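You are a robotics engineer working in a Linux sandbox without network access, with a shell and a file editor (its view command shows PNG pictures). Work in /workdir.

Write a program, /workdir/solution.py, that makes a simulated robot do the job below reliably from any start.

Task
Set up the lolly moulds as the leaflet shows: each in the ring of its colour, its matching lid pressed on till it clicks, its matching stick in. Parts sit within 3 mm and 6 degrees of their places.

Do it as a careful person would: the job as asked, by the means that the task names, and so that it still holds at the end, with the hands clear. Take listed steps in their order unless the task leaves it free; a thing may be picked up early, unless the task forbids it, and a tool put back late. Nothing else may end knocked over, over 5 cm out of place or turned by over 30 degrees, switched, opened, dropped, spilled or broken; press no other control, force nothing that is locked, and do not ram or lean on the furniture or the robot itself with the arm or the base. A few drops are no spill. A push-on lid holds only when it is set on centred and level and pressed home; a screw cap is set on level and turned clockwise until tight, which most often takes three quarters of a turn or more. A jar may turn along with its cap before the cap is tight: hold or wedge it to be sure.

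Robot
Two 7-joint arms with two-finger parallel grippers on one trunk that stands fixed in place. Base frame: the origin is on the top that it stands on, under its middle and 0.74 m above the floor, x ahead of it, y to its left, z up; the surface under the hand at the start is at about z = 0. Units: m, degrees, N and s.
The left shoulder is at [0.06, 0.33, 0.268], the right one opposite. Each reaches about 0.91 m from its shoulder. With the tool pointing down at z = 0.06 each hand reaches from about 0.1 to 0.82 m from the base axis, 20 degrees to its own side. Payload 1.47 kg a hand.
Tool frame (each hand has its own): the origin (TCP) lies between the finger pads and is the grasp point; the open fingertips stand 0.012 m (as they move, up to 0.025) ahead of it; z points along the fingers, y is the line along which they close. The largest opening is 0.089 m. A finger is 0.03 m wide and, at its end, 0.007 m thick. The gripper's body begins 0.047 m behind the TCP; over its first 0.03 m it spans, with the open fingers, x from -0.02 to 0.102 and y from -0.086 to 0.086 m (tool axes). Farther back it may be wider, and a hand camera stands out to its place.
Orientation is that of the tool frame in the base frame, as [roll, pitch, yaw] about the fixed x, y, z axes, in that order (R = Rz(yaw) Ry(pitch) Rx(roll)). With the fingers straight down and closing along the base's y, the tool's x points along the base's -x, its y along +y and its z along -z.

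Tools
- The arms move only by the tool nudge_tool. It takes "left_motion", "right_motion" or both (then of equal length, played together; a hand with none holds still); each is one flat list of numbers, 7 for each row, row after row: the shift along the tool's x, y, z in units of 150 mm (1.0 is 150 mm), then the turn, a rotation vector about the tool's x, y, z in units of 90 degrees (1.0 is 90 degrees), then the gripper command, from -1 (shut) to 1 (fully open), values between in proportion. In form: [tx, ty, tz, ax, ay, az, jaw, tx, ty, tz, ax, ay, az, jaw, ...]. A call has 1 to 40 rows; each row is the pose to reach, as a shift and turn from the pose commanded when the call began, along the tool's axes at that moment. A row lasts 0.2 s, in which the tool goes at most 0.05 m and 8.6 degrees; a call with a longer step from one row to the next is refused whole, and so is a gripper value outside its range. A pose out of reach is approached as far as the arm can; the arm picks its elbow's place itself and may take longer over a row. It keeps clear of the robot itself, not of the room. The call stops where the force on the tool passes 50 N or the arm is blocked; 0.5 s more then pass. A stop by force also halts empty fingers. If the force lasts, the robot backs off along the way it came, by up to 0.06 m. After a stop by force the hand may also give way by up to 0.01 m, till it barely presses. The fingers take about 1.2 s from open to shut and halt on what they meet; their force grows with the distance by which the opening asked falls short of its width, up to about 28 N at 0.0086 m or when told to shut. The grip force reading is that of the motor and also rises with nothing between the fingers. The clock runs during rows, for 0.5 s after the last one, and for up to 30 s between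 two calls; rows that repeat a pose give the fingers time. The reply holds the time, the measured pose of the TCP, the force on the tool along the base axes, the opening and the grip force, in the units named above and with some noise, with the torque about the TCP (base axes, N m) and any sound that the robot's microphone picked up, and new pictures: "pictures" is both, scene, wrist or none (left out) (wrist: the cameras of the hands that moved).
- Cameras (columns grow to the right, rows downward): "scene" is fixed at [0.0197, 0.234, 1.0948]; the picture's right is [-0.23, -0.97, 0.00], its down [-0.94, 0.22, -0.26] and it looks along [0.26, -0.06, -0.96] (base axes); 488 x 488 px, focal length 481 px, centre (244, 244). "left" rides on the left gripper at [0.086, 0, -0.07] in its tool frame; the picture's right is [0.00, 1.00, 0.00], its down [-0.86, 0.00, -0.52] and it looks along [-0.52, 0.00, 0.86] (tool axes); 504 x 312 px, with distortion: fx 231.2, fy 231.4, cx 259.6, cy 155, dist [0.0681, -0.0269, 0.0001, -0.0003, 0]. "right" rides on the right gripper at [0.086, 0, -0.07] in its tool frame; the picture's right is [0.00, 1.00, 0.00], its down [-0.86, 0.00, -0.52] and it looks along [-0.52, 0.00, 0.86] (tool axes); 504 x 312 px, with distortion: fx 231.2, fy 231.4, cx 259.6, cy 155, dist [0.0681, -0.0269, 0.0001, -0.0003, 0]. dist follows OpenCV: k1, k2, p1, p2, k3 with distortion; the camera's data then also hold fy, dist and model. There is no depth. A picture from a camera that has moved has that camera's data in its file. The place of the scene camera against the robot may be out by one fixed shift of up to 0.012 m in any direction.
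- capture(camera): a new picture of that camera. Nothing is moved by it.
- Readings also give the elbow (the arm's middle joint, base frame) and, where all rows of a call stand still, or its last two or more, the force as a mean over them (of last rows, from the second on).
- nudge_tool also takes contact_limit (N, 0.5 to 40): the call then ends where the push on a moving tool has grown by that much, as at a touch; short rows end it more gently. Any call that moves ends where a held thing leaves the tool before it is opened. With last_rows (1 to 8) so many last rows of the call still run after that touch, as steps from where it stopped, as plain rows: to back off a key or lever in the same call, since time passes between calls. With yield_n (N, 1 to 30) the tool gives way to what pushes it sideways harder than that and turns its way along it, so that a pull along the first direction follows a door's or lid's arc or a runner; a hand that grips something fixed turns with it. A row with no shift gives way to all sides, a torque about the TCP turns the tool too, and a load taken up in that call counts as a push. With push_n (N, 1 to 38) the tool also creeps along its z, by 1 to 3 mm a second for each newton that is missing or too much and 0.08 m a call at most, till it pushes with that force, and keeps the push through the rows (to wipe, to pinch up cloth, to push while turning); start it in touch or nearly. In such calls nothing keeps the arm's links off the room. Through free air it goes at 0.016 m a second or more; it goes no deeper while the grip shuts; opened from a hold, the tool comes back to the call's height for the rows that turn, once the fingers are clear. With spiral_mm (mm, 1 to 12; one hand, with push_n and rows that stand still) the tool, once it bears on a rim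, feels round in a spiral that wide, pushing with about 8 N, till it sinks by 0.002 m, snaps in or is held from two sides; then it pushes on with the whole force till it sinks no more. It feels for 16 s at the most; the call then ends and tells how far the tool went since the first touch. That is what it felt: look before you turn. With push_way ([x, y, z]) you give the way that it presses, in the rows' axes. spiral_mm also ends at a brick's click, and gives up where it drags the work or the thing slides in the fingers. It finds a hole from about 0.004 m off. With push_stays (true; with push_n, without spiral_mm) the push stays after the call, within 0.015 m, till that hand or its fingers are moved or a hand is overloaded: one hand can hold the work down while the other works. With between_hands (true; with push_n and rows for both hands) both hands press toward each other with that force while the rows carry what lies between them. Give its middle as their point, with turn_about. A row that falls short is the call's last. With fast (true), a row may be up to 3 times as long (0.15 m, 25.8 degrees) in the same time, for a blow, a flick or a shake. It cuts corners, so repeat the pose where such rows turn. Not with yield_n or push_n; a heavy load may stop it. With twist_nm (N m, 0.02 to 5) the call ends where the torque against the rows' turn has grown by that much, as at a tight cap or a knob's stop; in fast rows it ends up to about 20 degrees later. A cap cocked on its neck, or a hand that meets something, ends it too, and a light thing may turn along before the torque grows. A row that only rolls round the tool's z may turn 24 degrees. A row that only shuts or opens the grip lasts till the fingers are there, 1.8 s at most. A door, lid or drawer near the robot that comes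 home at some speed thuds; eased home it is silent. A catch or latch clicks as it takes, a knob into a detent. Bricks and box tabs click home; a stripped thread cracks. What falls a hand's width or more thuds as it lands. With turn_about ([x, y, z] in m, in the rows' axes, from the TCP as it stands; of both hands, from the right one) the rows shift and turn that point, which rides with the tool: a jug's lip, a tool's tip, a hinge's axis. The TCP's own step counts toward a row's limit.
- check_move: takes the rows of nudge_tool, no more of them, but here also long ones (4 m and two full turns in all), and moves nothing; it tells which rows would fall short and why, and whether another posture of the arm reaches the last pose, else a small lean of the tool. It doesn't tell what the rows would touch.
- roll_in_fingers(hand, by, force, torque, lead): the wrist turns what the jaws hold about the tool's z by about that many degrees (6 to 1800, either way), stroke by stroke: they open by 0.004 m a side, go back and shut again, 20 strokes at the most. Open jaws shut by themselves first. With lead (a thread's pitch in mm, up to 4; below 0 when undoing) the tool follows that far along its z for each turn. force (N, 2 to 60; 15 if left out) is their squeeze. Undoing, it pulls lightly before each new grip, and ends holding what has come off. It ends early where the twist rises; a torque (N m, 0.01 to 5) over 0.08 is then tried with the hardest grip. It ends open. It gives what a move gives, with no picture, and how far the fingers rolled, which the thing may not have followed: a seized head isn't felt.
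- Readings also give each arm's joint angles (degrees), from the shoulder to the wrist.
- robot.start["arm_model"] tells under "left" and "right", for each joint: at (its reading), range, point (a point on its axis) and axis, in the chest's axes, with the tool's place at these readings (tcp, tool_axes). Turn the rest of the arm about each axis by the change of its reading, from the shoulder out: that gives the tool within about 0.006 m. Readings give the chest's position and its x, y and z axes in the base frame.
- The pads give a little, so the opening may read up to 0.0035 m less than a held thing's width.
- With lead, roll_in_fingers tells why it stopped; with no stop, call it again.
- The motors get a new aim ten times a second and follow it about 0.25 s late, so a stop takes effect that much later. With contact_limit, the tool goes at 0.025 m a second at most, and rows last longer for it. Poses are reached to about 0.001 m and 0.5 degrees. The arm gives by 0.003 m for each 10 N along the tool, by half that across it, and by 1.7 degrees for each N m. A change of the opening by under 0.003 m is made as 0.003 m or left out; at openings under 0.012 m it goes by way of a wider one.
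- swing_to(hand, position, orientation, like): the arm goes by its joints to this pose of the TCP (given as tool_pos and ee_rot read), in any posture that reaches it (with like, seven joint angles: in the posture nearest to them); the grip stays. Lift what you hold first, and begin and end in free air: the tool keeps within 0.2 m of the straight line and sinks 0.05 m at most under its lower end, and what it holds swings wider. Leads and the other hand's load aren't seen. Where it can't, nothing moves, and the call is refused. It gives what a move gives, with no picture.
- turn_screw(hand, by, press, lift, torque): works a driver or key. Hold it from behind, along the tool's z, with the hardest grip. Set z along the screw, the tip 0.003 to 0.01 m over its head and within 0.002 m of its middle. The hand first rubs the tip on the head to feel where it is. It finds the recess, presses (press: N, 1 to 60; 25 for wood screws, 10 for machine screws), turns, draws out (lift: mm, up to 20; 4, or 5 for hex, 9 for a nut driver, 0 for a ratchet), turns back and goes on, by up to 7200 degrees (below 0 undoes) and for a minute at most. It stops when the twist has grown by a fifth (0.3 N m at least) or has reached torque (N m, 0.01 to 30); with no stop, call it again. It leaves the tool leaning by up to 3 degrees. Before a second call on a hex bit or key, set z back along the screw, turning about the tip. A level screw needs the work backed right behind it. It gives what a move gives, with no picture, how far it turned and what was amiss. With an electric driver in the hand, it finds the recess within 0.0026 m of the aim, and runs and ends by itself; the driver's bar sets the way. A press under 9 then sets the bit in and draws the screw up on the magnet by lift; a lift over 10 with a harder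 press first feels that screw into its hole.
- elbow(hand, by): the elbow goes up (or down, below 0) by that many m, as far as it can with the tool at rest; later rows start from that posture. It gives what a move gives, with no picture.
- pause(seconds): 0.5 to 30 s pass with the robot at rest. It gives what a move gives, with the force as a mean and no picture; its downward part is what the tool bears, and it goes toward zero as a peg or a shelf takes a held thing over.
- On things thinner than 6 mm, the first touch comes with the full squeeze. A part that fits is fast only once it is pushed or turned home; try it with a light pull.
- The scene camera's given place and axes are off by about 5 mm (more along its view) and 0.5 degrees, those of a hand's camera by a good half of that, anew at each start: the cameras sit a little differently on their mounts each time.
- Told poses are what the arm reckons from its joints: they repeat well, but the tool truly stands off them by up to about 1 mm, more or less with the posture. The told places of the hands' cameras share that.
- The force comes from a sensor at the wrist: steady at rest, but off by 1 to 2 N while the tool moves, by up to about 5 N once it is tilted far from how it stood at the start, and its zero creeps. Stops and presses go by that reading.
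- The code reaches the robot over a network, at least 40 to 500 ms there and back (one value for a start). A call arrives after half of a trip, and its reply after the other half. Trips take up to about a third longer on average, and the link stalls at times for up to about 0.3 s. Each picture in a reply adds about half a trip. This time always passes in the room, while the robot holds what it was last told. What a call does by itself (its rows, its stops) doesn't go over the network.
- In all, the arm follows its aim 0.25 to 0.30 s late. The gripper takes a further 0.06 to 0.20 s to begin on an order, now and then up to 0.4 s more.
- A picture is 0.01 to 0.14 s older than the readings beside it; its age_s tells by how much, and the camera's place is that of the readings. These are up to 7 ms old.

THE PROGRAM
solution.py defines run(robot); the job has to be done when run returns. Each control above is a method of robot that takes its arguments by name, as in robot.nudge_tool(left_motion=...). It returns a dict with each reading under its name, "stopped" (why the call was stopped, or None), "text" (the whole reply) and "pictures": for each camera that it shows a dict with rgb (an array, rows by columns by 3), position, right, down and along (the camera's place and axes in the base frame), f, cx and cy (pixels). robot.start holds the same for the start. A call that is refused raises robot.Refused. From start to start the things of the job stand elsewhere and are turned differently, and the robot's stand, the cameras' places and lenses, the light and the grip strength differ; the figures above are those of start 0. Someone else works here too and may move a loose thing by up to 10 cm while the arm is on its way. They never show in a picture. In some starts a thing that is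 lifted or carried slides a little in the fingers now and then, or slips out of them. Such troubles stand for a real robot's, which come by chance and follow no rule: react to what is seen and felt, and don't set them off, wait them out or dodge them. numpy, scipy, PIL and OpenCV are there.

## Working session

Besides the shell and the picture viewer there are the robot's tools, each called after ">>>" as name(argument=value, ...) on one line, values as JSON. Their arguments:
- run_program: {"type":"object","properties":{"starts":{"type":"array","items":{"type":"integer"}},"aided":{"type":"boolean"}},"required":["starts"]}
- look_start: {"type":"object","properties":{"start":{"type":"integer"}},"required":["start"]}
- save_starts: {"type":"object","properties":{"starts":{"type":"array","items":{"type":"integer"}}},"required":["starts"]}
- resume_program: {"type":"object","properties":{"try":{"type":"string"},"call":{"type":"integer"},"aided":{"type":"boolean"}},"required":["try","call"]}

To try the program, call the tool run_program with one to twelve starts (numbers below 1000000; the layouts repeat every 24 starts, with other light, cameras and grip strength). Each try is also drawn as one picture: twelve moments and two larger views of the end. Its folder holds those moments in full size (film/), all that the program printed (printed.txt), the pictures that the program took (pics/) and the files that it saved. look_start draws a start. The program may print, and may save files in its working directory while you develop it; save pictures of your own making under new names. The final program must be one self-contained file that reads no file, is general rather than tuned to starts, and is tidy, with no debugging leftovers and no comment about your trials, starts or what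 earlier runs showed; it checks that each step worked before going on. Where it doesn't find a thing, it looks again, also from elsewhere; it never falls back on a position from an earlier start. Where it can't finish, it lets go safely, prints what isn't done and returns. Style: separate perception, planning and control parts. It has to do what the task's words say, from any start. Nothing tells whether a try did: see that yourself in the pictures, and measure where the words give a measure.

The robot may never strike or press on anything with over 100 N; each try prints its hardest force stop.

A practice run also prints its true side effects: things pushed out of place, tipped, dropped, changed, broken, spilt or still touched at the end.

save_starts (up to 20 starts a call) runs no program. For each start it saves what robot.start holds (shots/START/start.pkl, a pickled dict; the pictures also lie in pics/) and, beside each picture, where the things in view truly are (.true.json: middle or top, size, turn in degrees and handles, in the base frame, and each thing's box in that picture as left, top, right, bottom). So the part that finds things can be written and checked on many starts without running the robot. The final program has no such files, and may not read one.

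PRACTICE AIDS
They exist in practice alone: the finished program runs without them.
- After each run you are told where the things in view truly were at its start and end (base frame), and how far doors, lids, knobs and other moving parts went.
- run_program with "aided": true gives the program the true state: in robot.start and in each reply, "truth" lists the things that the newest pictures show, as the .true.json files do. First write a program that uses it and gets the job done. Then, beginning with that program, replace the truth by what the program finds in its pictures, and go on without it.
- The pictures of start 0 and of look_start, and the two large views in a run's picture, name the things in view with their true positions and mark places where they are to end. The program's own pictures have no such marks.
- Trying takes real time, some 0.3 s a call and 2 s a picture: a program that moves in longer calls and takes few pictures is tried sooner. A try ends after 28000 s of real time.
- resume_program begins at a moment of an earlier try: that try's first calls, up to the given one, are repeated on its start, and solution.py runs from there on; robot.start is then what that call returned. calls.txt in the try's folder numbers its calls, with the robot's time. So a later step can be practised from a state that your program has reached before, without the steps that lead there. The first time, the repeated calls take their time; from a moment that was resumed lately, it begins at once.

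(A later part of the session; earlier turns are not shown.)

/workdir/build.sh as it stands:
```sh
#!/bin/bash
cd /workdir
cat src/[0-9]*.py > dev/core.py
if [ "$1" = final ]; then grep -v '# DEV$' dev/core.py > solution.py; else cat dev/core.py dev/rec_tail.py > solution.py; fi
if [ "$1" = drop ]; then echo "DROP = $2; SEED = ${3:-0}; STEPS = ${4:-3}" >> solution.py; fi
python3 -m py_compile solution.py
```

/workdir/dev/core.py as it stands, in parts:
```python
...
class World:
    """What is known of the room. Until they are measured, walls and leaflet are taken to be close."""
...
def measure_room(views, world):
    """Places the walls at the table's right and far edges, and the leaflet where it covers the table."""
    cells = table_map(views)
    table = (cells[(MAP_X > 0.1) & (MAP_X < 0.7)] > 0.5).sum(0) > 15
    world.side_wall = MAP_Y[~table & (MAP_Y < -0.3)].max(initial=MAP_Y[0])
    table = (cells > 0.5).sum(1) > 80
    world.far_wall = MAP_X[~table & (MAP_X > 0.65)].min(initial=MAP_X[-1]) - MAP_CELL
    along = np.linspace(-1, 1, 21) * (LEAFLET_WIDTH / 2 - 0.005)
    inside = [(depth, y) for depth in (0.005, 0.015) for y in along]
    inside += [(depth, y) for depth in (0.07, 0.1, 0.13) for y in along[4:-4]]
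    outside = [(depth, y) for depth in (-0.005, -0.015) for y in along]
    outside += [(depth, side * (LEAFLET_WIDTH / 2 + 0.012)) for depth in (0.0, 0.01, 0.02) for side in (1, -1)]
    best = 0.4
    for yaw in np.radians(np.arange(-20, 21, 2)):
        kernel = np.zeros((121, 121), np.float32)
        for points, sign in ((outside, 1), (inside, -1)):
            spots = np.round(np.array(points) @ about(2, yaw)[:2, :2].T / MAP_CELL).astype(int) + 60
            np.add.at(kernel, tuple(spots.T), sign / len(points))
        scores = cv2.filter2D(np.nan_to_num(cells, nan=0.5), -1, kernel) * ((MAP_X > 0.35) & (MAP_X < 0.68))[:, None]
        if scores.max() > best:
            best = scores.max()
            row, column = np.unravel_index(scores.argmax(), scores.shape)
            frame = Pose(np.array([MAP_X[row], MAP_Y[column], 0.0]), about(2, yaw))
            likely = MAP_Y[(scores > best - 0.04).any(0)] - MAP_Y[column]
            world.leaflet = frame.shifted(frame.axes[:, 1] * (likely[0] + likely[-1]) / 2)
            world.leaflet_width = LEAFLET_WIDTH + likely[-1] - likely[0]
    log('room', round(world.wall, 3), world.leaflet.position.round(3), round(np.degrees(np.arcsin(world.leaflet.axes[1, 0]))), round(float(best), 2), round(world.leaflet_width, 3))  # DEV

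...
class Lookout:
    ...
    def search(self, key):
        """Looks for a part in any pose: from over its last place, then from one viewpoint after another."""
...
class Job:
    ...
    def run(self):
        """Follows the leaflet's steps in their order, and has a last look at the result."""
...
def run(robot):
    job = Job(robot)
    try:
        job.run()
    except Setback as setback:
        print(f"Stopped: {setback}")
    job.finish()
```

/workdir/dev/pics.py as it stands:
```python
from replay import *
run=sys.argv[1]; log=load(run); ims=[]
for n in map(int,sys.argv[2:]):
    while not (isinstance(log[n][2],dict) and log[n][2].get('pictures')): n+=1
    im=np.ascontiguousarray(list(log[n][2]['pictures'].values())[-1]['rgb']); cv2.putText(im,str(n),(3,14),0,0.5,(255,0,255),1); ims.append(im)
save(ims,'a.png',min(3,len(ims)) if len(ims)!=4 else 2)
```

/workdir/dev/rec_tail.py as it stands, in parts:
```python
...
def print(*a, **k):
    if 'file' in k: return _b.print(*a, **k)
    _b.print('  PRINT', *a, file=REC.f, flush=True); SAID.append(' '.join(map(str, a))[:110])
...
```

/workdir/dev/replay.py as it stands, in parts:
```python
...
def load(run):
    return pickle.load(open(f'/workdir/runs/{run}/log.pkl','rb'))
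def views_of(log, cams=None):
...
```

>>> run_program(starts=[25,26,27,31,35,36], aided=true)

```text
start 25: the program ran to its end; ended at 26 s after 14 calls; force stops 0; side effects: none; picture: runs/022_start25/film.png
truly, at the start (base frame, m): lolly stand middle [0.176, -0.013, 0.021], turned -4.0 degrees; red lolly mould middle [0.304, 0.217, 0.038], turned -164.0 degrees; red lolly stick middle [0.395, -0.219, 0.064], turned -90.0 degrees; orange lolly mould middle [0.215, 0.121, 0.038], turned -86.0 degrees; orange lolly stick middle [0.395, -0.105, 0.064], turned -90.0 degrees; yellow lolly mould middle [0.302, 0.349, 0.038], turned 107.0 degrees; yellow lolly stick middle [0.395, -0.257, 0.064], turned -90.0 degrees; green lolly mould middle [0.455, 0.141, 0.038], turned -152.0 degrees; green lolly stick middle [0.395, -0.295, 0.064], turned -90.0 degrees; blue lolly mould middle [0.399, 0.313, 0.038], turned -153.0 degrees; blue lolly stick middle [0.395, -0.143, 0.064], turned -90.0 degrees; purple lolly mould middle [0.179, 0.233, 0.038], turned 33.0 degrees; purple lolly stick middle [0.395, -0.181, 0.064], turned -90.0 degrees; red mould lid middle [0.481, -0.135, 0.012], turned 147.0 degrees; orange mould lid middle [0.574, -0.144, 0.012], turned -39.0 degrees; yellow mould lid middle [0.368, 0.112, 0.012], turned -173.0 degrees
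truly, at the end (base frame, m): lolly stand middle [0.176, -0.013, 0.021], turned -4.0 degrees; red lolly mould middle [0.304, 0.217, 0.038], turned -164.0 degrees; red lolly stick middle [0.395, -0.219, 0.064], turned -90.0 degrees; orange lolly mould middle [0.215, 0.121, 0.038], turned -86.0 degrees; orange lolly stick middle [0.395, -0.105, 0.064], turned -90.0 degrees; yellow lolly mould middle [0.302, 0.349, 0.038], turned 107.0 degrees; yellow lolly stick middle [0.395, -0.257, 0.064], turned -90.0 degrees; green lolly mould middle [0.455, 0.141, 0.038], turned -152.0 degrees; green lolly stick middle [0.395, -0.295, 0.064], turned -90.0 degrees; blue lolly mould middle [0.399, 0.313, 0.038], turned -153.0 degrees; blue lolly stick middle [0.395, -0.143, 0.064], turned -90.0 degrees; purple lolly mould middle [0.179, 0.233, 0.038], turned 33.0 degrees; purple lolly stick middle [0.395, -0.181, 0.064], turned -90.0 degrees; red mould lid middle [0.481, -0.135, 0.012], turned 147.0 degrees; orange mould lid middle [0.574, -0.144, 0.012], turned -39.0 degrees; yellow mould lid middle [0.368, 0.112, 0.012], turned -173.0 degrees
1 lines; last: CRASH  3))  # DEV
                      ^^^^^^^^^^
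AttributeError: 'World' object has no attribute 'wall'

start 26: the program ran to its end; ended at 26 s after 14 calls; force stops 0; side effects: none; picture: runs/022_start26/film.png
truly, at the start (base frame, m): lolly stand middle [0.258, -0.003, 0.021], turned -94.0 degrees; red lolly mould middle [0.425, 0.334, 0.038], turned 164.0 degrees; red lolly stick middle [0.394, -0.213, 0.064], turned -88.0 degrees; orange lolly mould middle [0.399, 0.068, 0.038], turned 57.0 degrees; orange lolly stick middle [0.39, -0.099, 0.064], turned -88.0 degrees; yellow lolly mould middle [0.127, 0.183, 0.038], turned -49.0 degrees; yellow lolly stick middle [0.396, -0.251, 0.064], turned -88.0 degrees; green lolly mould middle [0.311, 0.369, 0.038], turned 73.0 degrees; green lolly stick middle [0.397, -0.289, 0.064], turned -88.0 degrees; blue lolly mould middle [0.471, -0.01, 0.038], turned -175.0 degrees; blue lolly stick middle [0.392, -0.137, 0.064], turned -88.0 degrees; purple lolly mould middle [0.304, 0.264, 0.038], turned 35.0 degrees; purple lolly stick middle [0.393, -0.175, 0.064], turned -88.0 degrees; red mould lid middle [0.28, -0.309, 0.012], turned -120.0 degrees; orange mould lid middle [0.456, -0.416, 0.012], turned 27.0 degrees; yellow mould lid middle [0.561, -0.028, 0.012], turned 26.0 degrees
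truly, at the end (base frame, m): lolly stand middle [0.258, -0.003, 0.021], turned -94.0 degrees; red lolly mould middle [0.425, 0.334, 0.038], turned 164.0 degrees; red lolly stick middle [0.394, -0.213, 0.064], turned -88.0 degrees; orange lolly mould middle [0.399, 0.068, 0.038], turned 57.0 degrees; orange lolly stick middle [0.39, -0.099, 0.064], turned -88.0 degrees; yellow lolly mould middle [0.127, 0.183, 0.038], turned -49.0 degrees; yellow lolly stick middle [0.396, -0.251, 0.064], turned -88.0 degrees; green lolly mould middle [0.311, 0.369, 0.038], turned 73.0 degrees; green lolly stick middle [0.397, -0.289, 0.064], turned -88.0 degrees; blue lolly mould middle [0.471, -0.01, 0.038], turned -175.0 degrees; blue lolly stick middle [0.392, -0.137, 0.064], turned -88.0 degrees; purple lolly mould middle [0.304, 0.264, 0.038], turned 35.0 degrees; purple lolly stick middle [0.393, -0.175, 0.064], turned -88.0 degrees; red mould lid middle [0.28, -0.309, 0.012], turned -120.0 degrees; orange mould lid middle [0.456, -0.416, 0.012], turned 27.0 degrees; yellow mould lid middle [0.561, -0.028, 0.012], turned 26.0 degrees
1 lines; last: CRASH  3))  # DEV
                      ^^^^^^^^^^
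AttributeError: 'World' object has no attribute 'wall'

start 27: the program ran to its end; ended at 27 s after 15 calls; force stops 0; side effects: none; picture: runs/022_start27/film.png
truly, at the start (base frame, m): lolly stand middle [0.26, 0.09, 0.021], turned -90.0 degrees; red lolly mould middle [0.447, 0.125, 0.038], turned 123.0 degrees; red lolly stick middle [0.387, -0.125, 0.064], turned -87.0 degrees; orange lolly mould middle [0.255, 0.411, 0.038], turned -121.0 degrees; orange lolly stick middle [0.381, -0.012, 0.064], turned -87.0 degrees; yellow lolly mould middle [0.146, 0.232, 0.038], turned 101.0 degrees; yellow lolly stick middle [0.389, -0.163, 0.064], turned -87.0 degrees; green lolly mould middle [0.29, 0.267, 0.038], turned 125.0 degrees; green lolly stick middle [0.391, -0.201, 0.064], turned -87.0 degrees; blue lolly mould middle [0.381, 0.332, 0.038], turned 6.0 degrees; blue lolly stick middle [0.383, -0.05, 0.064], turned -87.0 degrees; purple lolly mould middle [0.328, 0.505, 0.038], turned -132.0 degrees; purple lolly stick middle [0.385, -0.087, 0.064], turned -87.0 degrees; red mould lid middle [0.271, -0.147, 0.012], turned -11.0 degrees; orange mould lid middle [0.159, -0.21, 0.012], turned -89.0 degrees; yellow mould lid middle [0.522, 0.027, 0.012], turned 79.0 degrees
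truly, at the end (base frame, m): lolly stand middle [0.26, 0.09, 0.021], turned -90.0 degrees; red lolly mould middle [0.447, 0.125, 0.038], turned 123.0 degrees; red lolly stick middle [0.387, -0.125, 0.064], turned -87.0 degrees; orange lolly mould middle [0.255, 0.411, 0.038], turned -121.0 degrees; orange lolly stick middle [0.381, -0.012, 0.064], turned -87.0 degrees; yellow lolly mould middle [0.146, 0.232, 0.038], turned 101.0 degrees; yellow lolly stick middle [0.389, -0.163, 0.064], turned -87.0 degrees; green lolly mould middle [0.29, 0.267, 0.038], turned 125.0 degrees; green lolly stick middle [0.391, -0.201, 0.064], turned -87.0 degrees; blue lolly mould middle [0.381, 0.332, 0.038], turned 6.0 degrees; blue lolly stick middle [0.383, -0.05, 0.064], turned -87.0 degrees; purple lolly mould middle [0.328, 0.505, 0.038], turned -132.0 degrees; purple lolly stick middle [0.385, -0.087, 0.064], turned -87.0 degrees; red mould lid middle [0.271, -0.147, 0.012], turned -11.0 degrees; orange mould lid middle [0.159, -0.21, 0.012], turned -89.0 degrees; yellow mould lid middle [0.522, 0.027, 0.012], turned 79.0 degrees
1 lines; last: CRASH  3))  # DEV
                      ^^^^^^^^^^
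AttributeError: 'World' object has no attribute 'wall'

start 31: the program ran to its end; ended at 26 s after 15 calls; force stops 0; side effects: none; picture: runs/022_start31/film.png
truly, at the start (base frame, m): lolly stand middle [0.26, 0.19, 0.021], turned -90.0 degrees; red lolly mould middle [0.38, 0.174, 0.038], turned -168.0 degrees; red lolly stick middle [0.45, -0.039, 0.064], turned -82.0 degrees; orange lolly mould middle [0.436, 0.259, 0.038], turned 52.0 degrees; orange lolly stick middle [0.435, 0.074, 0.064], turned -82.0 degrees; yellow lolly mould middle [0.345, 0.45, 0.038], turned 149.0 degrees; yellow lolly stick middle [0.455, -0.077, 0.064], turned -82.0 degrees; green lolly mould middle [0.256, 0.46, 0.038], turned 137.0 degrees; green lolly stick middle [0.46, -0.114, 0.064], turned -82.0 degrees; blue lolly mould middle [0.238, 0.369, 0.038], turned -156.0 degrees; blue lolly stick middle [0.44, 0.036, 0.064], turned -82.0 degrees; purple lolly mould middle [0.188, 0.555, 0.038], turned -37.0 degrees; purple lolly stick middle [0.445, -0.001, 0.064], turned -82.0 degrees; red mould lid middle [0.078, 0.194, 0.012], turned -153.0 degrees; orange mould lid middle [0.276, 0.026, 0.012], turned 103.0 degrees; yellow mould lid middle [0.139, 0.115, 0.012], turned 77.0 degrees
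truly, at the end (base frame, m): lolly stand middle [0.26, 0.19, 0.021], turned -90.0 degrees; red lolly mould middle [0.38, 0.174, 0.038], turned -168.0 degrees; red lolly stick middle [0.45, -0.039, 0.064], turned -82.0 degrees; orange lolly mould middle [0.436, 0.259, 0.038], turned 52.0 degrees; orange lolly stick middle [0.435, 0.074, 0.064], turned -82.0 degrees; yellow lolly mould middle [0.345, 0.45, 0.038], turned 149.0 degrees; yellow lolly stick middle [0.455, -0.077, 0.064], turned -82.0 degrees; green lolly mould middle [0.256, 0.46, 0.038], turned 137.0 degrees; green lolly stick middle [0.46, -0.114, 0.064], turned -82.0 degrees; blue lolly mould middle [0.238, 0.369, 0.038], turned -156.0 degrees; blue lolly stick middle [0.44, 0.036, 0.064], turned -82.0 degrees; purple lolly mould middle [0.188, 0.555, 0.038], turned -37.0 degrees; purple lolly stick middle [0.445, -0.001, 0.064], turned -82.0 degrees; red mould lid middle [0.078, 0.194, 0.012], turned -153.0 degrees; orange mould lid middle [0.276, 0.026, 0.012], turned 103.0 degrees; yellow mould lid middle [0.139, 0.115, 0.012], turned 77.0 degrees
1 lines; last: CRASH  3))  # DEV
                      ^^^^^^^^^^
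AttributeError: 'World' object has no attribute 'wall'

start 35: the program ran to its end; ended at 30 s after 14 calls; force stops 0; side effects: none; picture: runs/022_start35/film.png
truly, at the start (base frame, m): lolly stand middle [0.257, -0.091, 0.021], turned -88.0 degrees; red lolly mould middle [0.452, 0.15, 0.038], turned -154.0 degrees; red lolly stick middle [0.382, -0.323, 0.064], turned -90.0 degrees; orange lolly mould middle [0.3, 0.287, 0.038], turned -23.0 degrees; orange lolly stick middle [0.382, -0.209, 0.064], turned -90.0 degrees; yellow lolly mould middle [0.444, 0.037, 0.038], turned -156.0 degrees; yellow lolly stick middle [0.382, -0.361, 0.064], turned -90.0 degrees; green lolly mould middle [0.46, -0.132, 0.038], turned -74.0 degrees; green lolly stick middle [0.382, -0.399, 0.064], turned -90.0 degrees; blue lolly mould middle [0.219, 0.072, 0.038], turned 49.0 degrees; blue lolly stick middle [0.382, -0.247, 0.064], turned -90.0 degrees; purple lolly mould middle [0.096, 0.107, 0.038], turned -44.0 degrees; purple lolly stick middle [0.382, -0.285, 0.064], turned -90.0 degrees; red mould lid middle [0.285, -0.406, 0.012], turned -56.0 degrees; orange mould lid middle [0.43, -0.488, 0.012], turned -37.0 degrees; green mould lid middle [0.131, -0.178, 0.012], turned 67.0 degrees
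truly, at the end (base frame, m): lolly stand middle [0.257, -0.091, 0.021], turned -88.0 degrees; red lolly mould middle [0.452, 0.15, 0.038], turned -154.0 degrees; red lolly stick middle [0.382, -0.323, 0.064], turned -90.0 degrees; orange lolly mould middle [0.3, 0.287, 0.038], turned -23.0 degrees; orange lolly stick middle [0.382, -0.209, 0.064], turned -90.0 degrees; yellow lolly mould middle [0.444, 0.037, 0.038], turned -156.0 degrees; yellow lolly stick middle [0.382, -0.361, 0.064], turned -90.0 degrees; green lolly mould middle [0.46, -0.132, 0.038], turned -74.0 degrees; green lolly stick middle [0.382, -0.399, 0.064], turned -90.0 degrees; blue lolly mould middle [0.219, 0.072, 0.038], turned 49.0 degrees; blue lolly stick middle [0.382, -0.247, 0.064], turned -90.0 degrees; purple lolly mould middle [0.096, 0.107, 0.038], turned -44.0 degrees; purple lolly stick middle [0.382, -0.285, 0.064], turned -90.0 degrees; red mould lid middle [0.285, -0.406, 0.012], turned -56.0 degrees; orange mould lid middle [0.43, -0.488, 0.012], turned -37.0 degrees; yellow mould lid middle [0.138, -0.408, 0.012], turned -38.0 degrees
1 lines; last: CRASH  3))  # DEV
                      ^^^^^^^^^^
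AttributeError: 'World' object has no attribute 'wall'

start 36: the program ran to its end; ended at 29 s after 14 calls; force stops 0; side effects: none; picture: runs/022_start36/film.png
truly, at the start (base frame, m): lolly stand middle [0.26, 0.09, 0.021], turned -90.0 degrees; red lolly mould middle [0.414, 0.384, 0.038], turned -44.0 degrees; red lolly stick middle [0.391, -0.143, 0.064], turned -94.0 degrees; orange lolly mould middle [0.244, 0.518, 0.038], turned 141.0 degrees; orange lolly stick middle [0.399, -0.029, 0.064], turned -94.0 degrees; yellow lolly mould middle [0.443, 0.099, 0.038], turned -1.0 degrees; yellow lolly stick middle [0.388, -0.181, 0.064], turned -94.0 degrees; green lolly mould middle [0.329, 0.295, 0.038], turned -103.0 degrees; green lolly stick middle [0.386, -0.219, 0.064], turned -94.0 degrees; blue lolly mould middle [0.436, 0.225, 0.038], turned -11.0 degrees; blue lolly stick middle [0.396, -0.067, 0.064], turned -94.0 degrees; purple lolly mould middle [0.071, 0.194, 0.038], turned -162.0 degrees; purple lolly stick middle [0.394, -0.105, 0.064], turned -94.0 degrees; red mould lid middle [0.451, -0.333, 0.012], turned 93.0 degrees; orange mould lid middle [0.16, -0.137, 0.012], turned 37.0 degrees; yellow mould lid middle [0.131, 0.091, 0.012], turned 155.0 degrees
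truly, at the end (base frame, m): lolly stand middle [0.26, 0.09, 0.021], turned -90.0 degrees; red lolly stick middle [0.391, -0.143, 0.064], turned -94.0 degrees; orange lolly mould middle [0.244, 0.518, 0.038], turned 141.0 degrees; orange lolly stick middle [0.399, -0.029, 0.064], turned -94.0 degrees; yellow lolly mould middle [0.443, 0.099, 0.038], turned -1.0 degrees; yellow lolly stick middle [0.388, -0.181, 0.064], turned -94.0 degrees; green lolly mould middle [0.329, 0.295, 0.038], turned -103.0 degrees; green lolly stick middle [0.386, -0.219, 0.064], turned -94.0 degrees; blue lolly mould middle [0.436, 0.225, 0.038], turned -11.0 degrees; blue lolly stick middle [0.396, -0.067, 0.064], turned -94.0 degrees; purple lolly mould middle [0.071, 0.194, 0.038], turned -162.0 degrees; purple lolly stick middle [0.394, -0.105, 0.064], turned -94.0 degrees; red mould lid middle [0.451, -0.333, 0.012], turned 93.0 degrees; orange mould lid middle [0.16, -0.137, 0.012], turned 37.0 degrees; yellow mould lid middle [0.131, 0.091, 0.012], turned 155.0 degrees; green mould lid middle [0.187, -0.225, 0.012], turned 133.0 degrees
1 lines; last: CRASH  3))  # DEV
                      ^^^^^^^^^^
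AttributeError: 'World' object has no attribute 'wall'
```

```bash
cd /workdir && sed -i "s/round(world.wall, 3)/round(world.side_wall, 3), round(world.far_wall, 3)/" src/20_perception.py && ./build.sh drop "(0,0.8,0)" 1 2 && cat > dev/smoke.py <<'E'
from replay import *
class Done(Exception): pass
class R:
    class Refused(Exception): pass
    def __init__(s,log): s.log=log; s.start=log[0][2]; s.n=0
    def __getattr__(s,name):
        def call(**k):
            s.n+=1
            if s.n>=len(s.log) or s.log[s.n][0]!=name: raise Done(s.n)
            r=s.log[s.n][2]
            if isinstance(r,str): raise s.Refused(r)
            return r
        return call
r=R(load(sys.argv[1]))
try: core.run(r); print('ran to the end',r.n)
except Done as e: print('diverged at call',e,'of',len(r.log))
E
cat > dev/names.py <<'E'
import ast,sys,builtins,re
src=open(sys.argv[1]).read(); T=ast.parse(src)
st=[n.id for n in ast.walk(T) if isinstance(n,ast.Name) and not isinstance(n.ctx,ast.Load)]+[n.name for n in ast.walk(T) if isinstance(n,(ast.FunctionDef,ast.ClassDef,ast.ExceptHandler)) and n.name]+[n.arg for n in ast.walk(T) if isinstance(n,ast.arg)]+[n.asname or n.name for n in ast.walk(T) if isinstance(n,ast.alias)]
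ld={n.id for n in ast.walk(T) if isinstance(n,ast.Name) and isinstance(n.ctx,ast.Load)}
at={n.attr for n in ast.walk(T) if isinstance(n,ast.Attribute) and isinstance(n.ctx,ast.Load)}
sa={n.attr for n in ast.walk(T) if isinstance(n,ast.Attribute) and not isinstance(n.ctx,ast.Load)}
fields=set(' '.join(re.findall(r'namedtuple\("\w+", "([^"]*)"',src)).split())
own={n.attr for n in ast.walk(T) if isinstance(n,ast.Attribute) and ((isinstance(n.value,ast.Name) and n.value.id in('self','world','motion','control','lookout','space','arm','view','grasp','plan','stroke','part','body','fit')) or (isinstance(n.value,ast.Attribute) and n.value.attr in('world','motion','control','lookout','planner')))}
print('undefined',ld-set(st)-set(dir(builtins)),own-sa-set(st)-fields-{'_replace'}); print('unused',{n for n in set(st)|sa|fields if n not in ld|at}-{'_','run','__init__'})
print('long',[i+1 for i,l in enumerate(src.split('\n')) if len(l)>120 and not l.endswith('# DEV')])
E
cd dev; python3 names.py core.py; python3 smoke.py 018_start0; for r in 018_start23 018_start13; do python3 - <<E
from replay import *
core.log=print
log=load('$r'); n=[i for i,l in enumerate(log) if l[0]=='capture'][5]; V,c=views_of(log[:n+1]); measure_room(V,World())
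E
done
```

```text
undefined set() set()
unused {'words'}
long [790, 955, 1203, 1312, 1369, 1994]
swing failed left [ 40. -55.  -0. 159.  -0.  76. 115.] [-25. -44.   4. 152.  -5.  90. 158.] [ 38. -53.  -5. 157.  19.  58. 122.]
swing failed left [ 38. -53.  -5. 157.  19.  58. 122.] [-40. -46.  15. 153.   1.  89. 149.] [ 33. -51.  -7. 156.  40.  40. 127.]
swing failed left [ 33. -51.  -7. 156.  40.  40. 127.] [ 22. -49.  -7. 155.  27.  53. 137.] [ 28. -49. -10. 155.  61.  22. 132.]
swing failed left [ 28. -49. -10. 155.  61.  22. 132.] [  7. -48.  -6. 154.  48.  39.  58.] [ 24. -47. -13. 154.  80.   4. 139.]
swing failed left [ 24. -47. -13. 154.  80.   4. 139.] [ 11. -47. -15. 153.  59.  26.  68.] [ 20. -46. -16. 153.  99. -14. 146.]
swing failed left [ 20. -46. -16. 153.  99. -14. 146.] [ 10. -46. -13. 153.  88.  -1. 108.] [ 15. -43. -18. 151. 124. -31. 147.]
yellow mould: there was no clear way for the arm
diverged at call 101 of 362
room -0.815 0.72 [0.48  0.125 0.   ] 10 0.8 0.44
room -0.675 0.785 [0.55 0.24 0.  ] 0 0.79 0.45
```

>>> run_program(starts=[25,26,27,31,35,36], aided=true)

```text
start 25: the program ran to its end; ended at 942 s after 568 calls; force stops 0; side effects: none; picture: runs/023_start25/film.png
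truly, at the start (base frame, m): lolly stand middle [0.176, -0.013, 0.021], turned -4.0 degrees; red lolly mould middle [0.304, 0.217, 0.038], turned -164.0 degrees; red lolly stick middle [0.395, -0.219, 0.064], turned -90.0 degrees; orange lolly mould middle [0.215, 0.121, 0.038], turned -86.0 degrees; orange lolly stick middle [0.395, -0.105, 0.064], turned -90.0 degrees; yellow lolly mould middle [0.302, 0.349, 0.038], turned 107.0 degrees; yellow lolly stick middle [0.395, -0.257, 0.064], turned -90.0 degrees; green lolly mould middle [0.455, 0.141, 0.038], turned -152.0 degrees; green lolly stick middle [0.395, -0.295, 0.064], turned -90.0 degrees; blue lolly mould middle [0.399, 0.313, 0.038], turned -153.0 degrees; blue lolly stick middle [0.395, -0.143, 0.064], turned -90.0 degrees; purple lolly mould middle [0.179, 0.233, 0.038], turned 33.0 degrees; purple lolly stick middle [0.395, -0.181, 0.064], turned -90.0 degrees; red mould lid middle [0.481, -0.135, 0.012], turned 147.0 degrees; orange mould lid middle [0.574, -0.144, 0.012], turned -39.0 degrees; yellow mould lid middle [0.368, 0.112, 0.012], turned -173.0 degrees
truly, at the end (base frame, m): lolly stand middle [0.176, -0.013, 0.021], turned -4.0 degrees; red lolly mould middle [0.11, 0.025, 0.044], turned 15.0 degrees; red lolly stick middle [0.395, -0.219, 0.064], turned -90.0 degrees; orange lolly mould middle [0.178, 0.022, 0.044], turned -89.0 degrees; orange lolly stick middle [0.395, -0.105, 0.064], turned -90.0 degrees; yellow lolly mould middle [0.246, 0.017, 0.044], turned 107.0 degrees; yellow lolly stick middle [0.395, -0.257, 0.064], turned -90.0 degrees; green lolly mould middle [0.106, -0.043, 0.044], turned -108.0 degrees; green lolly stick middle [0.395, -0.295, 0.064], turned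 -90.0 degrees; blue lolly mould middle [0.175, -0.046, 0.044], turned 178.0 degrees; blue lolly stick middle [0.395, -0.143, 0.064], turned -90.0 degrees; purple lolly mould middle [0.241, -0.05, 0.044], turned 92.0 degrees; purple lolly stick middle [0.395, -0.181, 0.064], turned -90.0 degrees; red mould lid middle [0.11, 0.025, 0.083], turned -109.0 degrees; orange mould lid middle [0.178, 0.022, 0.083], turned -87.0 degrees; yellow mould lid middle [0.246, 0.017, 0.083], turned 69.0 degrees
11 lines; last: Not done: red stick, orange stick, yellow stick, green stick, blue stick, purple stick

start 26: the program ran to its end; ended at 898 s after 533 calls; force stops 0; side effects: none; picture: runs/023_start26/film.png
truly, at the start (base frame, m): lolly stand middle [0.258, -0.003, 0.021], turned -94.0 degrees; red lolly mould middle [0.425, 0.334, 0.038], turned 164.0 degrees; red lolly stick middle [0.394, -0.213, 0.064], turned -88.0 degrees; orange lolly mould middle [0.399, 0.068, 0.038], turned 57.0 degrees; orange lolly stick middle [0.39, -0.099, 0.064], turned -88.0 degrees; yellow lolly mould middle [0.127, 0.183, 0.038], turned -49.0 degrees; yellow lolly stick middle [0.396, -0.251, 0.064], turned -88.0 degrees; green lolly mould middle [0.311, 0.369, 0.038], turned 73.0 degrees; green lolly stick middle [0.397, -0.289, 0.064], turned -88.0 degrees; blue lolly mould middle [0.471, -0.01, 0.038], turned -175.0 degrees; blue lolly stick middle [0.392, -0.137, 0.064], turned -88.0 degrees; purple lolly mould middle [0.304, 0.264, 0.038], turned 35.0 degrees; purple lolly stick middle [0.393, -0.175, 0.064], turned -88.0 degrees; red mould lid middle [0.28, -0.309, 0.012], turned -120.0 degrees; orange mould lid middle [0.456, -0.416, 0.012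], turned 27.0 degrees; yellow mould lid middle [0.561, -0.028, 0.012], turned 26.0 degrees
truly, at the end (base frame, m): lolly stand middle [0.258, -0.003, 0.021], turned -94.0 degrees; red lolly mould middle [0.296, 0.062, 0.044], turned 118.0 degrees; red lolly stick middle [0.394, -0.213, 0.064], turned -88.0 degrees; orange lolly mould middle [0.293, -0.005, 0.044], turned 87.0 degrees; orange lolly stick middle [0.39, -0.099, 0.064], turned -88.0 degrees; yellow lolly mould middle [0.288, -0.073, 0.044], turned -126.0 degrees; yellow lolly stick middle [0.396, -0.251, 0.064], turned -88.0 degrees; green lolly mould middle [0.23, 0.068, 0.044], turned -1.0 degrees; green lolly stick middle [0.397, -0.289, 0.064], turned -88.0 degrees; blue lolly mould middle [0.225, -0.001, 0.044], turned -129.0 degrees; blue lolly stick middle [0.392, -0.137, 0.064], turned -88.0 degrees; purple lolly mould middle [0.221, -0.068, 0.044], turned -40.0 degrees; purple lolly stick middle [0.393, -0.175, 0.064], turned -88.0 degrees; red mould lid middle [0.296, 0.062, 0.083], turned -111.0 degrees; orange mould lid middle [0.293, -0.005, 0.083], turned 115.0 degrees; yellow mould lid middle [0.288, -0.073, 0.083], turned 71.0 degrees
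6 lines; last: Not done: red stick, orange stick, yellow stick, green stick, blue stick, purple stick

start 27: the program ran to its end; ended at 1000 s after 600 calls; force stops 0; side effects: none; picture: runs/023_start27/film.png
truly, at the start (base frame, m): lolly stand middle [0.26, 0.09, 0.021], turned -90.0 degrees; red lolly mould middle [0.447, 0.125, 0.038], turned 123.0 degrees; red lolly stick middle [0.387, -0.125, 0.064], turned -87.0 degrees; orange lolly mould middle [0.255, 0.411, 0.038], turned -121.0 degrees; orange lolly stick middle [0.381, -0.012, 0.064], turned -87.0 degrees; yellow lolly mould middle [0.146, 0.232, 0.038], turned 101.0 degrees; yellow lolly stick middle [0.389, -0.163, 0.064], turned -87.0 degrees; green lolly mould middle [0.29, 0.267, 0.038], turned 125.0 degrees; green lolly stick middle [0.391, -0.201, 0.064], turned -87.0 degrees; blue lolly mould middle [0.381, 0.332, 0.038], turned 6.0 degrees; blue lolly stick middle [0.383, -0.05, 0.064], turned -87.0 degrees; purple lolly mould middle [0.328, 0.505, 0.038], turned -132.0 degrees; purple lolly stick middle [0.385, -0.087, 0.064], turned -87.0 degrees; red mould lid middle [0.271, -0.147, 0.012], turned -11.0 degrees; orange mould lid middle [0.159, -0.21, 0.012], turned -89.0 degrees; yellow mould lid middle [0.522, 0.027, 0.012], turned 79.0 degrees
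truly, at the end (base frame, m): lolly stand middle [0.26, 0.09, 0.021], turned -90.0 degrees; red lolly mould middle [0.294, 0.158, 0.044], turned 138.0 degrees; red lolly stick middle [0.387, -0.125, 0.064], turned -87.0 degrees; orange lolly mould middle [0.294, 0.09, 0.044], turned 152.0 degrees; orange lolly stick middle [0.381, -0.012, 0.064], turned -87.0 degrees; yellow lolly mould middle [0.295, 0.022, 0.044], turned -129.0 degrees; yellow lolly stick middle [0.389, -0.163, 0.064], turned -87.0 degrees; green lolly mould middle [0.227, 0.158, 0.044], turned -144.0 degrees; green lolly stick middle [0.391, -0.201, 0.064], turned -87.0 degrees; blue lolly mould middle [0.226, 0.09, 0.044], turned -67.0 degrees; blue lolly stick middle [0.383, -0.05, 0.064], turned -87.0 degrees; purple lolly mould middle [0.227, 0.022, 0.044], turned 153.0 degrees; purple lolly stick middle [0.384, -0.088, 0.064], turned -89.0 degrees; red mould lid middle [0.294, 0.158, 0.083], turned 138.0 degrees; orange mould lid middle [0.294, 0.09, 0.083], turned -77.0 degrees; yellow mould lid middle [0.295, 0.022, 0.083], turned 62.0 degrees
7 lines; last: Not done: red stick, orange stick, yellow stick, green stick, blue stick, purple stick

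start 31: the program ran to its end; ended at 839 s after 531 calls; force stops 0; side effects: none; picture: runs/023_start31/film.png
truly, at the start (base frame, m): lolly stand middle [0.26, 0.19, 0.021], turned -90.0 degrees; red lolly mould middle [0.38, 0.174, 0.038], turned -168.0 degrees; red lolly stick middle [0.45, -0.039, 0.064], turned -82.0 degrees; orange lolly mould middle [0.436, 0.259, 0.038], turned 52.0 degrees; orange lolly stick middle [0.435, 0.074, 0.064], turned -82.0 degrees; yellow lolly mould middle [0.345, 0.45, 0.038], turned 149.0 degrees; yellow lolly stick middle [0.455, -0.077, 0.064], turned -82.0 degrees; green lolly mould middle [0.256, 0.46, 0.038], turned 137.0 degrees; green lolly stick middle [0.46, -0.114, 0.064], turned -82.0 degrees; blue lolly mould middle [0.238, 0.369, 0.038], turned -156.0 degrees; blue lolly stick middle [0.44, 0.036, 0.064], turned -82.0 degrees; purple lolly mould middle [0.188, 0.555, 0.038], turned -37.0 degrees; purple lolly stick middle [0.445, -0.001, 0.064], turned -82.0 degrees; red mould lid middle [0.078, 0.194, 0.012], turned -153.0 degrees; orange mould lid middle [0.276, 0.026, 0.012], turned 103.0 degrees; yellow mould lid middle [0.139, 0.115, 0.012], turned 77.0 degrees
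truly, at the end (base frame, m): lolly stand middle [0.26, 0.19, 0.021], turned -90.0 degrees; red lolly mould middle [0.294, 0.258, 0.044], turned -154.0 degrees; red lolly stick middle [0.45, -0.039, 0.064], turned -82.0 degrees; orange lolly mould middle [0.294, 0.189, 0.044], turned -6.0 degrees; orange lolly stick middle [0.435, 0.074, 0.064], turned -82.0 degrees; yellow lolly mould middle [0.295, 0.122, 0.044], turned 30.0 degrees; yellow lolly stick middle [0.455, -0.077, 0.064], turned -82.0 degrees; green lolly mould middle [0.226, 0.258, 0.044], turned 92.0 degrees; green lolly stick middle [0.46, -0.114, 0.064], turned -82.0 degrees; blue lolly mould middle [0.226, 0.19, 0.044], turned -97.0 degrees; blue lolly stick middle [0.44, 0.036, 0.064], turned -82.0 degrees; purple lolly mould middle [0.227, 0.122, 0.044], turned -111.0 degrees; purple lolly stick middle [0.445, -0.001, 0.064], turned -82.0 degrees; red mould lid middle [0.294, 0.258, 0.083], turned 33.0 degrees; orange mould lid middle [0.294, 0.189, 0.083], turned 154.0 degrees; yellow mould lid middle [0.295, 0.122, 0.083], turned -41.0 degrees
8 lines; last: Not done: red stick, orange stick, yellow stick, green stick, blue stick, purple stick

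start 35: the program ran to its end; ended at 932 s after 498 calls; force stops 0; side effects: none; picture: runs/023_start35/film.png
truly, at the start (base frame, m): lolly stand middle [0.257, -0.091, 0.021], turned -88.0 degrees; red lolly mould middle [0.452, 0.15, 0.038], turned -154.0 degrees; red lolly stick middle [0.382, -0.323, 0.064], turned -90.0 degrees; orange lolly mould middle [0.3, 0.287, 0.038], turned -23.0 degrees; orange lolly stick middle [0.382, -0.209, 0.064], turned -90.0 degrees; yellow lolly mould middle [0.444, 0.037, 0.038], turned -156.0 degrees; yellow lolly stick middle [0.382, -0.361, 0.064], turned -90.0 degrees; green lolly mould middle [0.46, -0.132, 0.038], turned -74.0 degrees; green lolly stick middle [0.382, -0.399, 0.064], turned -90.0 degrees; blue lolly mould middle [0.219, 0.072, 0.038], turned 49.0 degrees; blue lolly stick middle [0.382, -0.247, 0.064], turned -90.0 degrees; purple lolly mould middle [0.096, 0.107, 0.038], turned -44.0 degrees; purple lolly stick middle [0.382, -0.285, 0.064], turned -90.0 degrees; red mould lid middle [0.285, -0.406, 0.012], turned -56.0 degrees; orange mould lid middle [0.43, -0.488, 0.012], turned -37.0 degrees; green mould lid middle [0.131, -0.178, 0.012], turned 67.0 degrees
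truly, at the end (base frame, m): lolly stand middle [0.257, -0.091, 0.021], turned -88.0 degrees; red lolly mould middle [0.288, -0.021, 0.044], turned -140.0 degrees; red lolly stick middle [0.382, -0.323, 0.064], turned -90.0 degrees; orange lolly mould middle [0.29, -0.09, 0.044], turned -81.0 degrees; orange lolly stick middle [0.382, -0.209, 0.064], turned -90.0 degrees; yellow lolly mould middle [0.292, -0.158, 0.044], turned -171.0 degrees; yellow lolly stick middle [0.382, -0.361, 0.064], turned -90.0 degrees; green lolly mould middle [0.22, -0.025, 0.044], turned -89.0 degrees; green lolly stick middle [0.382, -0.399, 0.064], turned -90.0 degrees; blue lolly mould middle [0.222, -0.092, 0.044], turned -88.0 degrees; blue lolly stick middle [0.382, -0.247, 0.064], turned -90.0 degrees; purple lolly mould middle [0.225, -0.16, 0.044], turned -59.0 degrees; purple lolly stick middle [0.382, -0.285, 0.064], turned -90.0 degrees; red mould lid middle [0.288, -0.021, 0.083], turned 72.0 degrees; orange mould lid middle [0.29, -0.09, 0.083], turned 68.0 degrees; yellow mould lid middle [0.292, -0.158, 0.083], turned -14.0 degrees
7 lines; last: Not done: red stick, orange stick, yellow stick, green stick, blue stick, purple stick

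start 36: the program ran to its end; ended at 2197 s after 1065 calls; force stops 0; side effects: none; picture: runs/023_start36/film.png
truly, at the start (base frame, m): lolly stand middle [0.26, 0.09, 0.021], turned -90.0 degrees; red lolly mould middle [0.414, 0.384, 0.038], turned -44.0 degrees; red lolly stick middle [0.391, -0.143, 0.064], turned -94.0 degrees; orange lolly mould middle [0.244, 0.518, 0.038], turned 141.0 degrees; orange lolly stick middle [0.399, -0.029, 0.064], turned -94.0 degrees; yellow lolly mould middle [0.443, 0.099, 0.038], turned -1.0 degrees; yellow lolly stick middle [0.388, -0.181, 0.064], turned -94.0 degrees; green lolly mould middle [0.329, 0.295, 0.038], turned -103.0 degrees; green lolly stick middle [0.386, -0.219, 0.064], turned -94.0 degrees; blue lolly mould middle [0.436, 0.225, 0.038], turned -11.0 degrees; blue lolly stick middle [0.396, -0.067, 0.064], turned -94.0 degrees; purple lolly mould middle [0.071, 0.194, 0.038], turned -162.0 degrees; purple lolly stick middle [0.394, -0.105, 0.064], turned -94.0 degrees; red mould lid middle [0.451, -0.333, 0.012], turned 93.0 degrees; orange mould lid middle [0.16, -0.137, 0.012], turned 37.0 degrees; yellow mould lid middle [0.131, 0.091, 0.012], turned 155.0 degrees
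truly, at the end (base frame, m): lolly stand middle [0.26, 0.09, 0.021], turned -90.0 degrees; red lolly mould middle [0.293, 0.158, 0.044], turned -132.0 degrees; red lolly stick middle [0.391, -0.143, 0.064], turned -94.0 degrees; orange lolly mould middle [0.294, 0.09, 0.044], turned 3.0 degrees; orange lolly stick middle [0.399, -0.029, 0.064], turned -94.0 degrees; yellow lolly mould middle [0.295, 0.022, 0.044], turned 14.0 degrees; yellow lolly stick middle [0.388, -0.181, 0.064], turned -94.0 degrees; green lolly mould middle [0.227, 0.158, 0.044], turned -118.0 degrees; green lolly stick middle [0.386, -0.219, 0.064], turned -94.0 degrees; blue lolly mould middle [0.226, 0.089, 0.044], turned -41.0 degrees; blue lolly stick middle [0.396, -0.067, 0.064], turned -94.0 degrees; purple lolly mould middle [0.225, 0.023, 0.044], turned -177.0 degrees; purple lolly stick middle [0.394, -0.105, 0.064], turned -94.0 degrees; red mould lid middle [0.293, 0.158, 0.083], turned 155.0 degrees; orange mould lid middle [0.294, 0.09, 0.083], turned 25.0 degrees; yellow mould lid middle [0.295, 0.022, 0.083], turned 51.0 degrees
39 lines; last: Not done: purple lid, red stick, orange stick, yellow stick, green stick, blue stick, purple stick
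```

```bash
cd /workdir && cat > dev/sum3.py <<'E'
import glob,re,sys
for d in sorted(glob.glob(f'/workdir/runs/{sys.argv[1]}_start{sys.argv[2] if len(sys.argv)>2 else "*"}/calls.log')):
    print('##',d.split('/')[-2]); ev={}; n=0; last={}
    for l in open(d):
        if l[0].isdigit(): n=l.split()[0]
        if m:=re.match(r'\s+PRINT (\w+) (mould|lid|stick): (.*)',l):
            t=m[3]; t='DROP' if 'TESTDROP' in t else f'SLIP@{n}' if 'left the tool' in t or 'slipped' in t else f'"{t[:34]}"@{n}'
            ev.setdefault((m[2],m[1]),[]).append(t)
        elif 'PRINT' in l or 'Traceback' in l or 'no route' in l: print('  ',n,l.strip()[:130])
        elif m:=re.match(r"\s+(\w+|==) \('(\w+)', '(\w+)'\) \[([^\]]*)\] ?(.*)",l):
            k=m[2],m[3]
            if m[1]=='fallen': last[k]='t%s[%s]'%(m[5].split()[-1],' '.join('%.0f'%float(x) for x in m[4].split()))
            if m[1]=='upright' or m[1]=='found' and k in ev: last[k]='up'
            if m[1]=='gone': ev.setdefault(k,[]).append('gone')
            if m[1]=='load' and 'SLID' in l: ev.setdefault(k,[]).append(f'slid@{n}')
            if m[1]=='==' and (k in ev or 'seats=False' in l or 'None' in l):
                g=re.search(r"hand='(.).*tilt=(?:np.float64\()?([-\d.e]+).*seats=(\w+).*play=([\d.]+)",l)
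                ev.setdefault(k,[]).append(last.pop(k,'')+(f"({g[1]}{float(g[2])*57.3:.0f}{'S'*(g[3]=='True')}{'T'*(float(g[4])<.01)})" if g else ''))
    for k,v in ev.items(): print('  ',k[1],k[0],' '.join(v)[:int(sys.argv[3]) if len(sys.argv)>3 else 700])
E
python3 dev/sum3.py 023
```

```text
## 023_start25
   568 PRINT Not done: red stick, orange stick, yellow stick, green stick, blue stick, purple stick
   green mould slid@52 "it is not seen in its place"@57
   yellow lid DROP t180[323 151 12](l-179) t146[399 27 15](r107) up(l0S)
   orange lid DROP up(r0S)
   green lid DROP t180[92 -139 12](r-167) t144[400 28 16](l107) "the fingers did not close on it"@355 t144[400 28 16](r107) "it is not where it was"@376 t145[400 28 16](l107) "the fingers did not close on it"@401 t144[400 28 16](r107) "it is not where it was"@424 t145[400 28 16](r119) up(l0S)
   blue lid DROP up(r0S)
   purple lid DROP up(r0S)
## 023_start26
   533 PRINT Not done: red stick, orange stick, yellow stick, green stick, blue stick, purple stick
   blue lid (l35) up(l0S)
   yellow lid (r-12) up(r0S) DROP t147[455 -69 15](r107) "it is not where it was"@207 t147[455 -69 15](r107) up(r0S)
   green lid DROP t180[192 -176 12](l179) t147[519 -71 15](r119) up(r0S)
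   purple lid DROP t180[257 -190 12](l179) t146[517 -72 15](r107) up(r0S)
   red lid DROP up(l0S)
## 023_start27
   600 PRINT Not done: red stick, orange stick, yellow stick, green stick, blue stick, purple stick
   blue lid DROP up(l0S)
   yellow lid DROP up(l0S)
   red lid DROP up(r0S) SLIP@251 t180[336 -113 12](r179) t147[439 131 15](l-143) t146[440 130 15](r119) up(l0S)
   orange lid DROP t180[208 -131 12](l179) slid@421 t146[438 129 15](l107) up(l0S)
   purple lid DROP t180[386 -339 12](r179) t145[439 128 15](l107) up(l0S)
## 023_start31
   531 PRINT Not done: red stick, orange stick, yellow stick, green stick, blue stick, purple stick
   red lid (l-35) up(r0S) DROP t180[402 -197 12](r179) SLIP@181 up(r0S)
   purple lid DROP up(l0S)
   yellow lid DROP t180[157 121 12](r-179) t145[342 -188 16](r107) up(r0S)
   orange lid DROP up(l0S)
   blue lid DROP up(l0S)
   green lid DROP t180[160 -9 12](r-179) t146[321 -43 15](l107) up(r0S)
## 023_start35
   182 PRINT swing failed right [ 66. -75.   2. 159.   2.  96. -61.] [  67.  -79.    1.  167.    1.   92. -120.] [ 66. -75.   2. 159.   2
   498 PRINT Not done: red stick, orange stick, yellow stick, green stick, blue stick, purple stick
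   green lid DROP t169[109 -201 13](r143) "it is not where it was"@173 t169[109 -201 13](l-131) t180[416 54 12](l-179) t147[421 51 15](r107) up(l0S)
   red lid DROP up(r0S)
   yellow lid (r-35) up(l0S) DROP t145[359 23 15](r120T) up(l0S)
   purple lid gone up(r0S) DROP up(r0S)
## 023_start36
   1065 PRINT Not done: purple lid, red stick, orange stick, yellow stick, green stick, blue stick, purple stick
   orange mould slid@115
   yellow lid DROP up(l0S)
   purple lid DROP t145[267 -106 15](r-143) t146[437 110 15](l107) "it is not where it was"@277 t146[437 110 15](r107) "it is not where it was"@298 t146[437 109 15](l107) "it is not where it was"@318 t146[437 110 15](r107) "it is not where it was"@338 t146[437 110 15](l107) "it is not where it was"@473 t146[437 110 15](r107) "it is not where it was"@494 t146[437 109 15](l107) "it is not where it was"@514 t146[437 110 15](r107) "it is not where it was"@534 t146[437 109 15](l107) "it is not where it was"@554 t146[437 109 15](r107) "it is not where it was"@574 t146[437 110 15](l107) "it is not where it was"@594 t146[437 109 15](r107) "it is not where it was"@614 t146[437 109 15](l107) "it is not where it was
   orange lid DROP up(l0S)
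   green lid DROP up(r-35) up(r0S)
```

```bash
cd /workdir && show(){ awk -v a=$2 -v b=$3 '/^[0-9]/{n=$1} n>=a&&n<=b' runs/$1/calls.log | cut -c1-${4:-150}; }; declare -f show > dev/show.sh; echo 'cd /workdir; show "$@"' >> dev/show.sh; chmod +x dev/show.sh; show 023_start36 273 277 | grep -v "^[0-9]* .*swing"; show 023_start25 350 355; show 023_start25 52 68| grep -v "^[0-9]* .*swing"; cd dev; python3 pics.py 023_start36 275 277 298; cp a.png m0.png; python3 pics.py 023_start25 353 52 57; python3 -c "
import cv2,numpy as np; cv2.imwrite('a.png',np.vstack([cv2.imread('m0.png'),cv2.imread('a.png')]))"
```

```text
      stroke left 2.13 [ 30.  44.  -0.  64.   0. 112.   0.]
274 492.0 cpu0.0 nudge left {'left_motion': 1} [0.4851, 0.0822, 0.176] 0.0664 [-0.5, -0.2, 0.4]   
275 None cpu0.0 captu left {'camera': 'left'} None None None   
      sight ('lid', 'purple') [ 0.7 -0.9 -0. ] 1.0 78 [432.3 111.9  24.9]
276 494.4 cpu0.0 nudge left {'left_motion': 5} [0.4629, 0.0941, 0.058] 0.0664 [-0.9, -0.5, 0.4]   
      glide err [-0.4  0.1  0.2] [ 0.  -0.2 -0. ]
277 None cpu0.0 captu left {'camera': 'left'} None None None   
      sight ('lid', 'purple') [ 1.  -0.1  0. ] 0.44 84 [433.3 111.8  24.9]
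  PRINT purple lid: it is not where it was
350 578.5 cpu0.0 swing left {} [0.3624, -0.0068, 0.1769] 0.0178 [0.2, 0.3, 0.0]    LIKE-OFF [ 55.   8.  10. 120. -40.  70. -53.] [49.2, 8.1, 15.9, 120
      stroke left 3.26 [ 55.   8.  10. 120. -40.  70. -53.]
351 580.1 cpu0.0 nudge left {'left_motion': 1} [0.3621, -0.0067, 0.1768] 0.0651 [0.3, 0.4, 0.0]   
352 None cpu0.0 captu left {'camera': 'left'} None None None   
      sight ('lid', 'green') [-0.8 -1.5  0. ] 0.96 79 [404.7  31.5  25.3]
353 581.8 cpu0.0 nudge left {'left_motion': 5} [0.38, 0.0085, 0.059] 0.0651 [0.1, 0.4, 0.2]   
      glide err [ 0.6  0.1 -0.1] [ 0.1 -0.1 -0.1]
354 None cpu0.0 captu left {'camera': 'left'} None None None   
      sight ('lid', 'green') [-4.8 -3.9  0. ] 0.55 123 [399.9  27.6  25.3]
355 584.5 cpu0.0 nudge left {'left_motion': 10, 'contact_limit': 4.0} [0.3859, 0.0147, 0.0394] 0.0651 [0.3, 0.5, 0.3] stopped in row 10 (left hand): T
      feel err [-4.2 -3.9  7.7] [-0.2  0.2  0.3]
  PRINT green lid: the fingers did not close on it
52 None cpu0.0 captu right {'camera': 'right'} None None None   
      load ('mould', 'green') [-2.7  0.5  1.4] [2.3 0.2 0.1] 0.71 77 SLID
      stand [-0.1 -0.1  0. ] 0.99 468
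53 89.2 cpu0.1 nudge right {'right_motion': 4} [0.1048, -0.0403, 0.1345] 0.0416 [-0.1, -0.1, -0.1]   
      glide err [-0.4  0.6  0.9] [ 0.  -0.1 -0.1]
54 92.7 cpu0.0 nudge right {'right_motion': 13, 'contact_limit': 4.0} [0.1046, -0.0413, 0.0867] 0.0416 [0.0, -0.4, 0.7] stopped in row 13 (right hand)
      feel err [-0.6 -0.4  2.1] [ 0.  -0.1 -0.1]
      high -0.9
55 94.0 cpu0.0 nudge right {'right_motion': 1} [0.1046, -0.0413, 0.0867] 0.0567 [0.2, -0.1, 0.1]   
56 95.5 cpu0.0 nudge right {'right_motion': 5} [0.1062, -0.0407, 0.2266] 0.0567 [0.0, -0.2, 0.0]   
      glide err [1.  0.2 0. ] [ 0.   0.3 -0.1]
57 None cpu0.0 captu right {'camera': 'right'} None None None   
      placed ('mould', 'green') [0. 0. 0.] 0.0 24
  PRINT green mould: it is not seen in its place
58 97.2 cpu0.0 pause right {'seconds': 1.0} [0.1062, -0.0407, 0.2266] 0.0567 [-0.1, -0.2, 0.1]   
60 None cpu0.0 captu right {'camera': 'right'} None None None   
62 None cpu0.0 captu right {'camera': 'right'} None None None   
64 None cpu0.0 captu right {'camera': 'right'} None None None   
      placed ('mould', 'green') [-0.4 -0.3  0. ] 0.98 80
      == ('mould', 'red') [303. 217.  -0.] Plan(cost=np.float64(2.671185959857859), hand='right', grasp=Grasp(tip=0.056, width=0.042, tilt=0.0, aside=
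      stroke right 0.44 [  66.   26.   -0.   83.    0.   71. -144.]
66 110.2 cpu0.0 nudge right {'right_motion': 1} [0.3033, 0.2165, 0.2249] 0.0595 [0.0, -0.1, -0.1]   
67 None cpu0.0 captu right {'camera': 'right'} None None None   
      sight ('mould', 'red') [ 0.1 -0.1  0. ] 1.0 74 [303.5 216.9  -0. ]
68 111.8 cpu0.0 nudge right {'right_motion': 4} [0.303, 0.2171, 0.1088] 0.0595 [0.0, -0.6, -0.3]   
      glide err [-0.5  0.2 -0.2] [ 0.1  0.4 -0. ]
```

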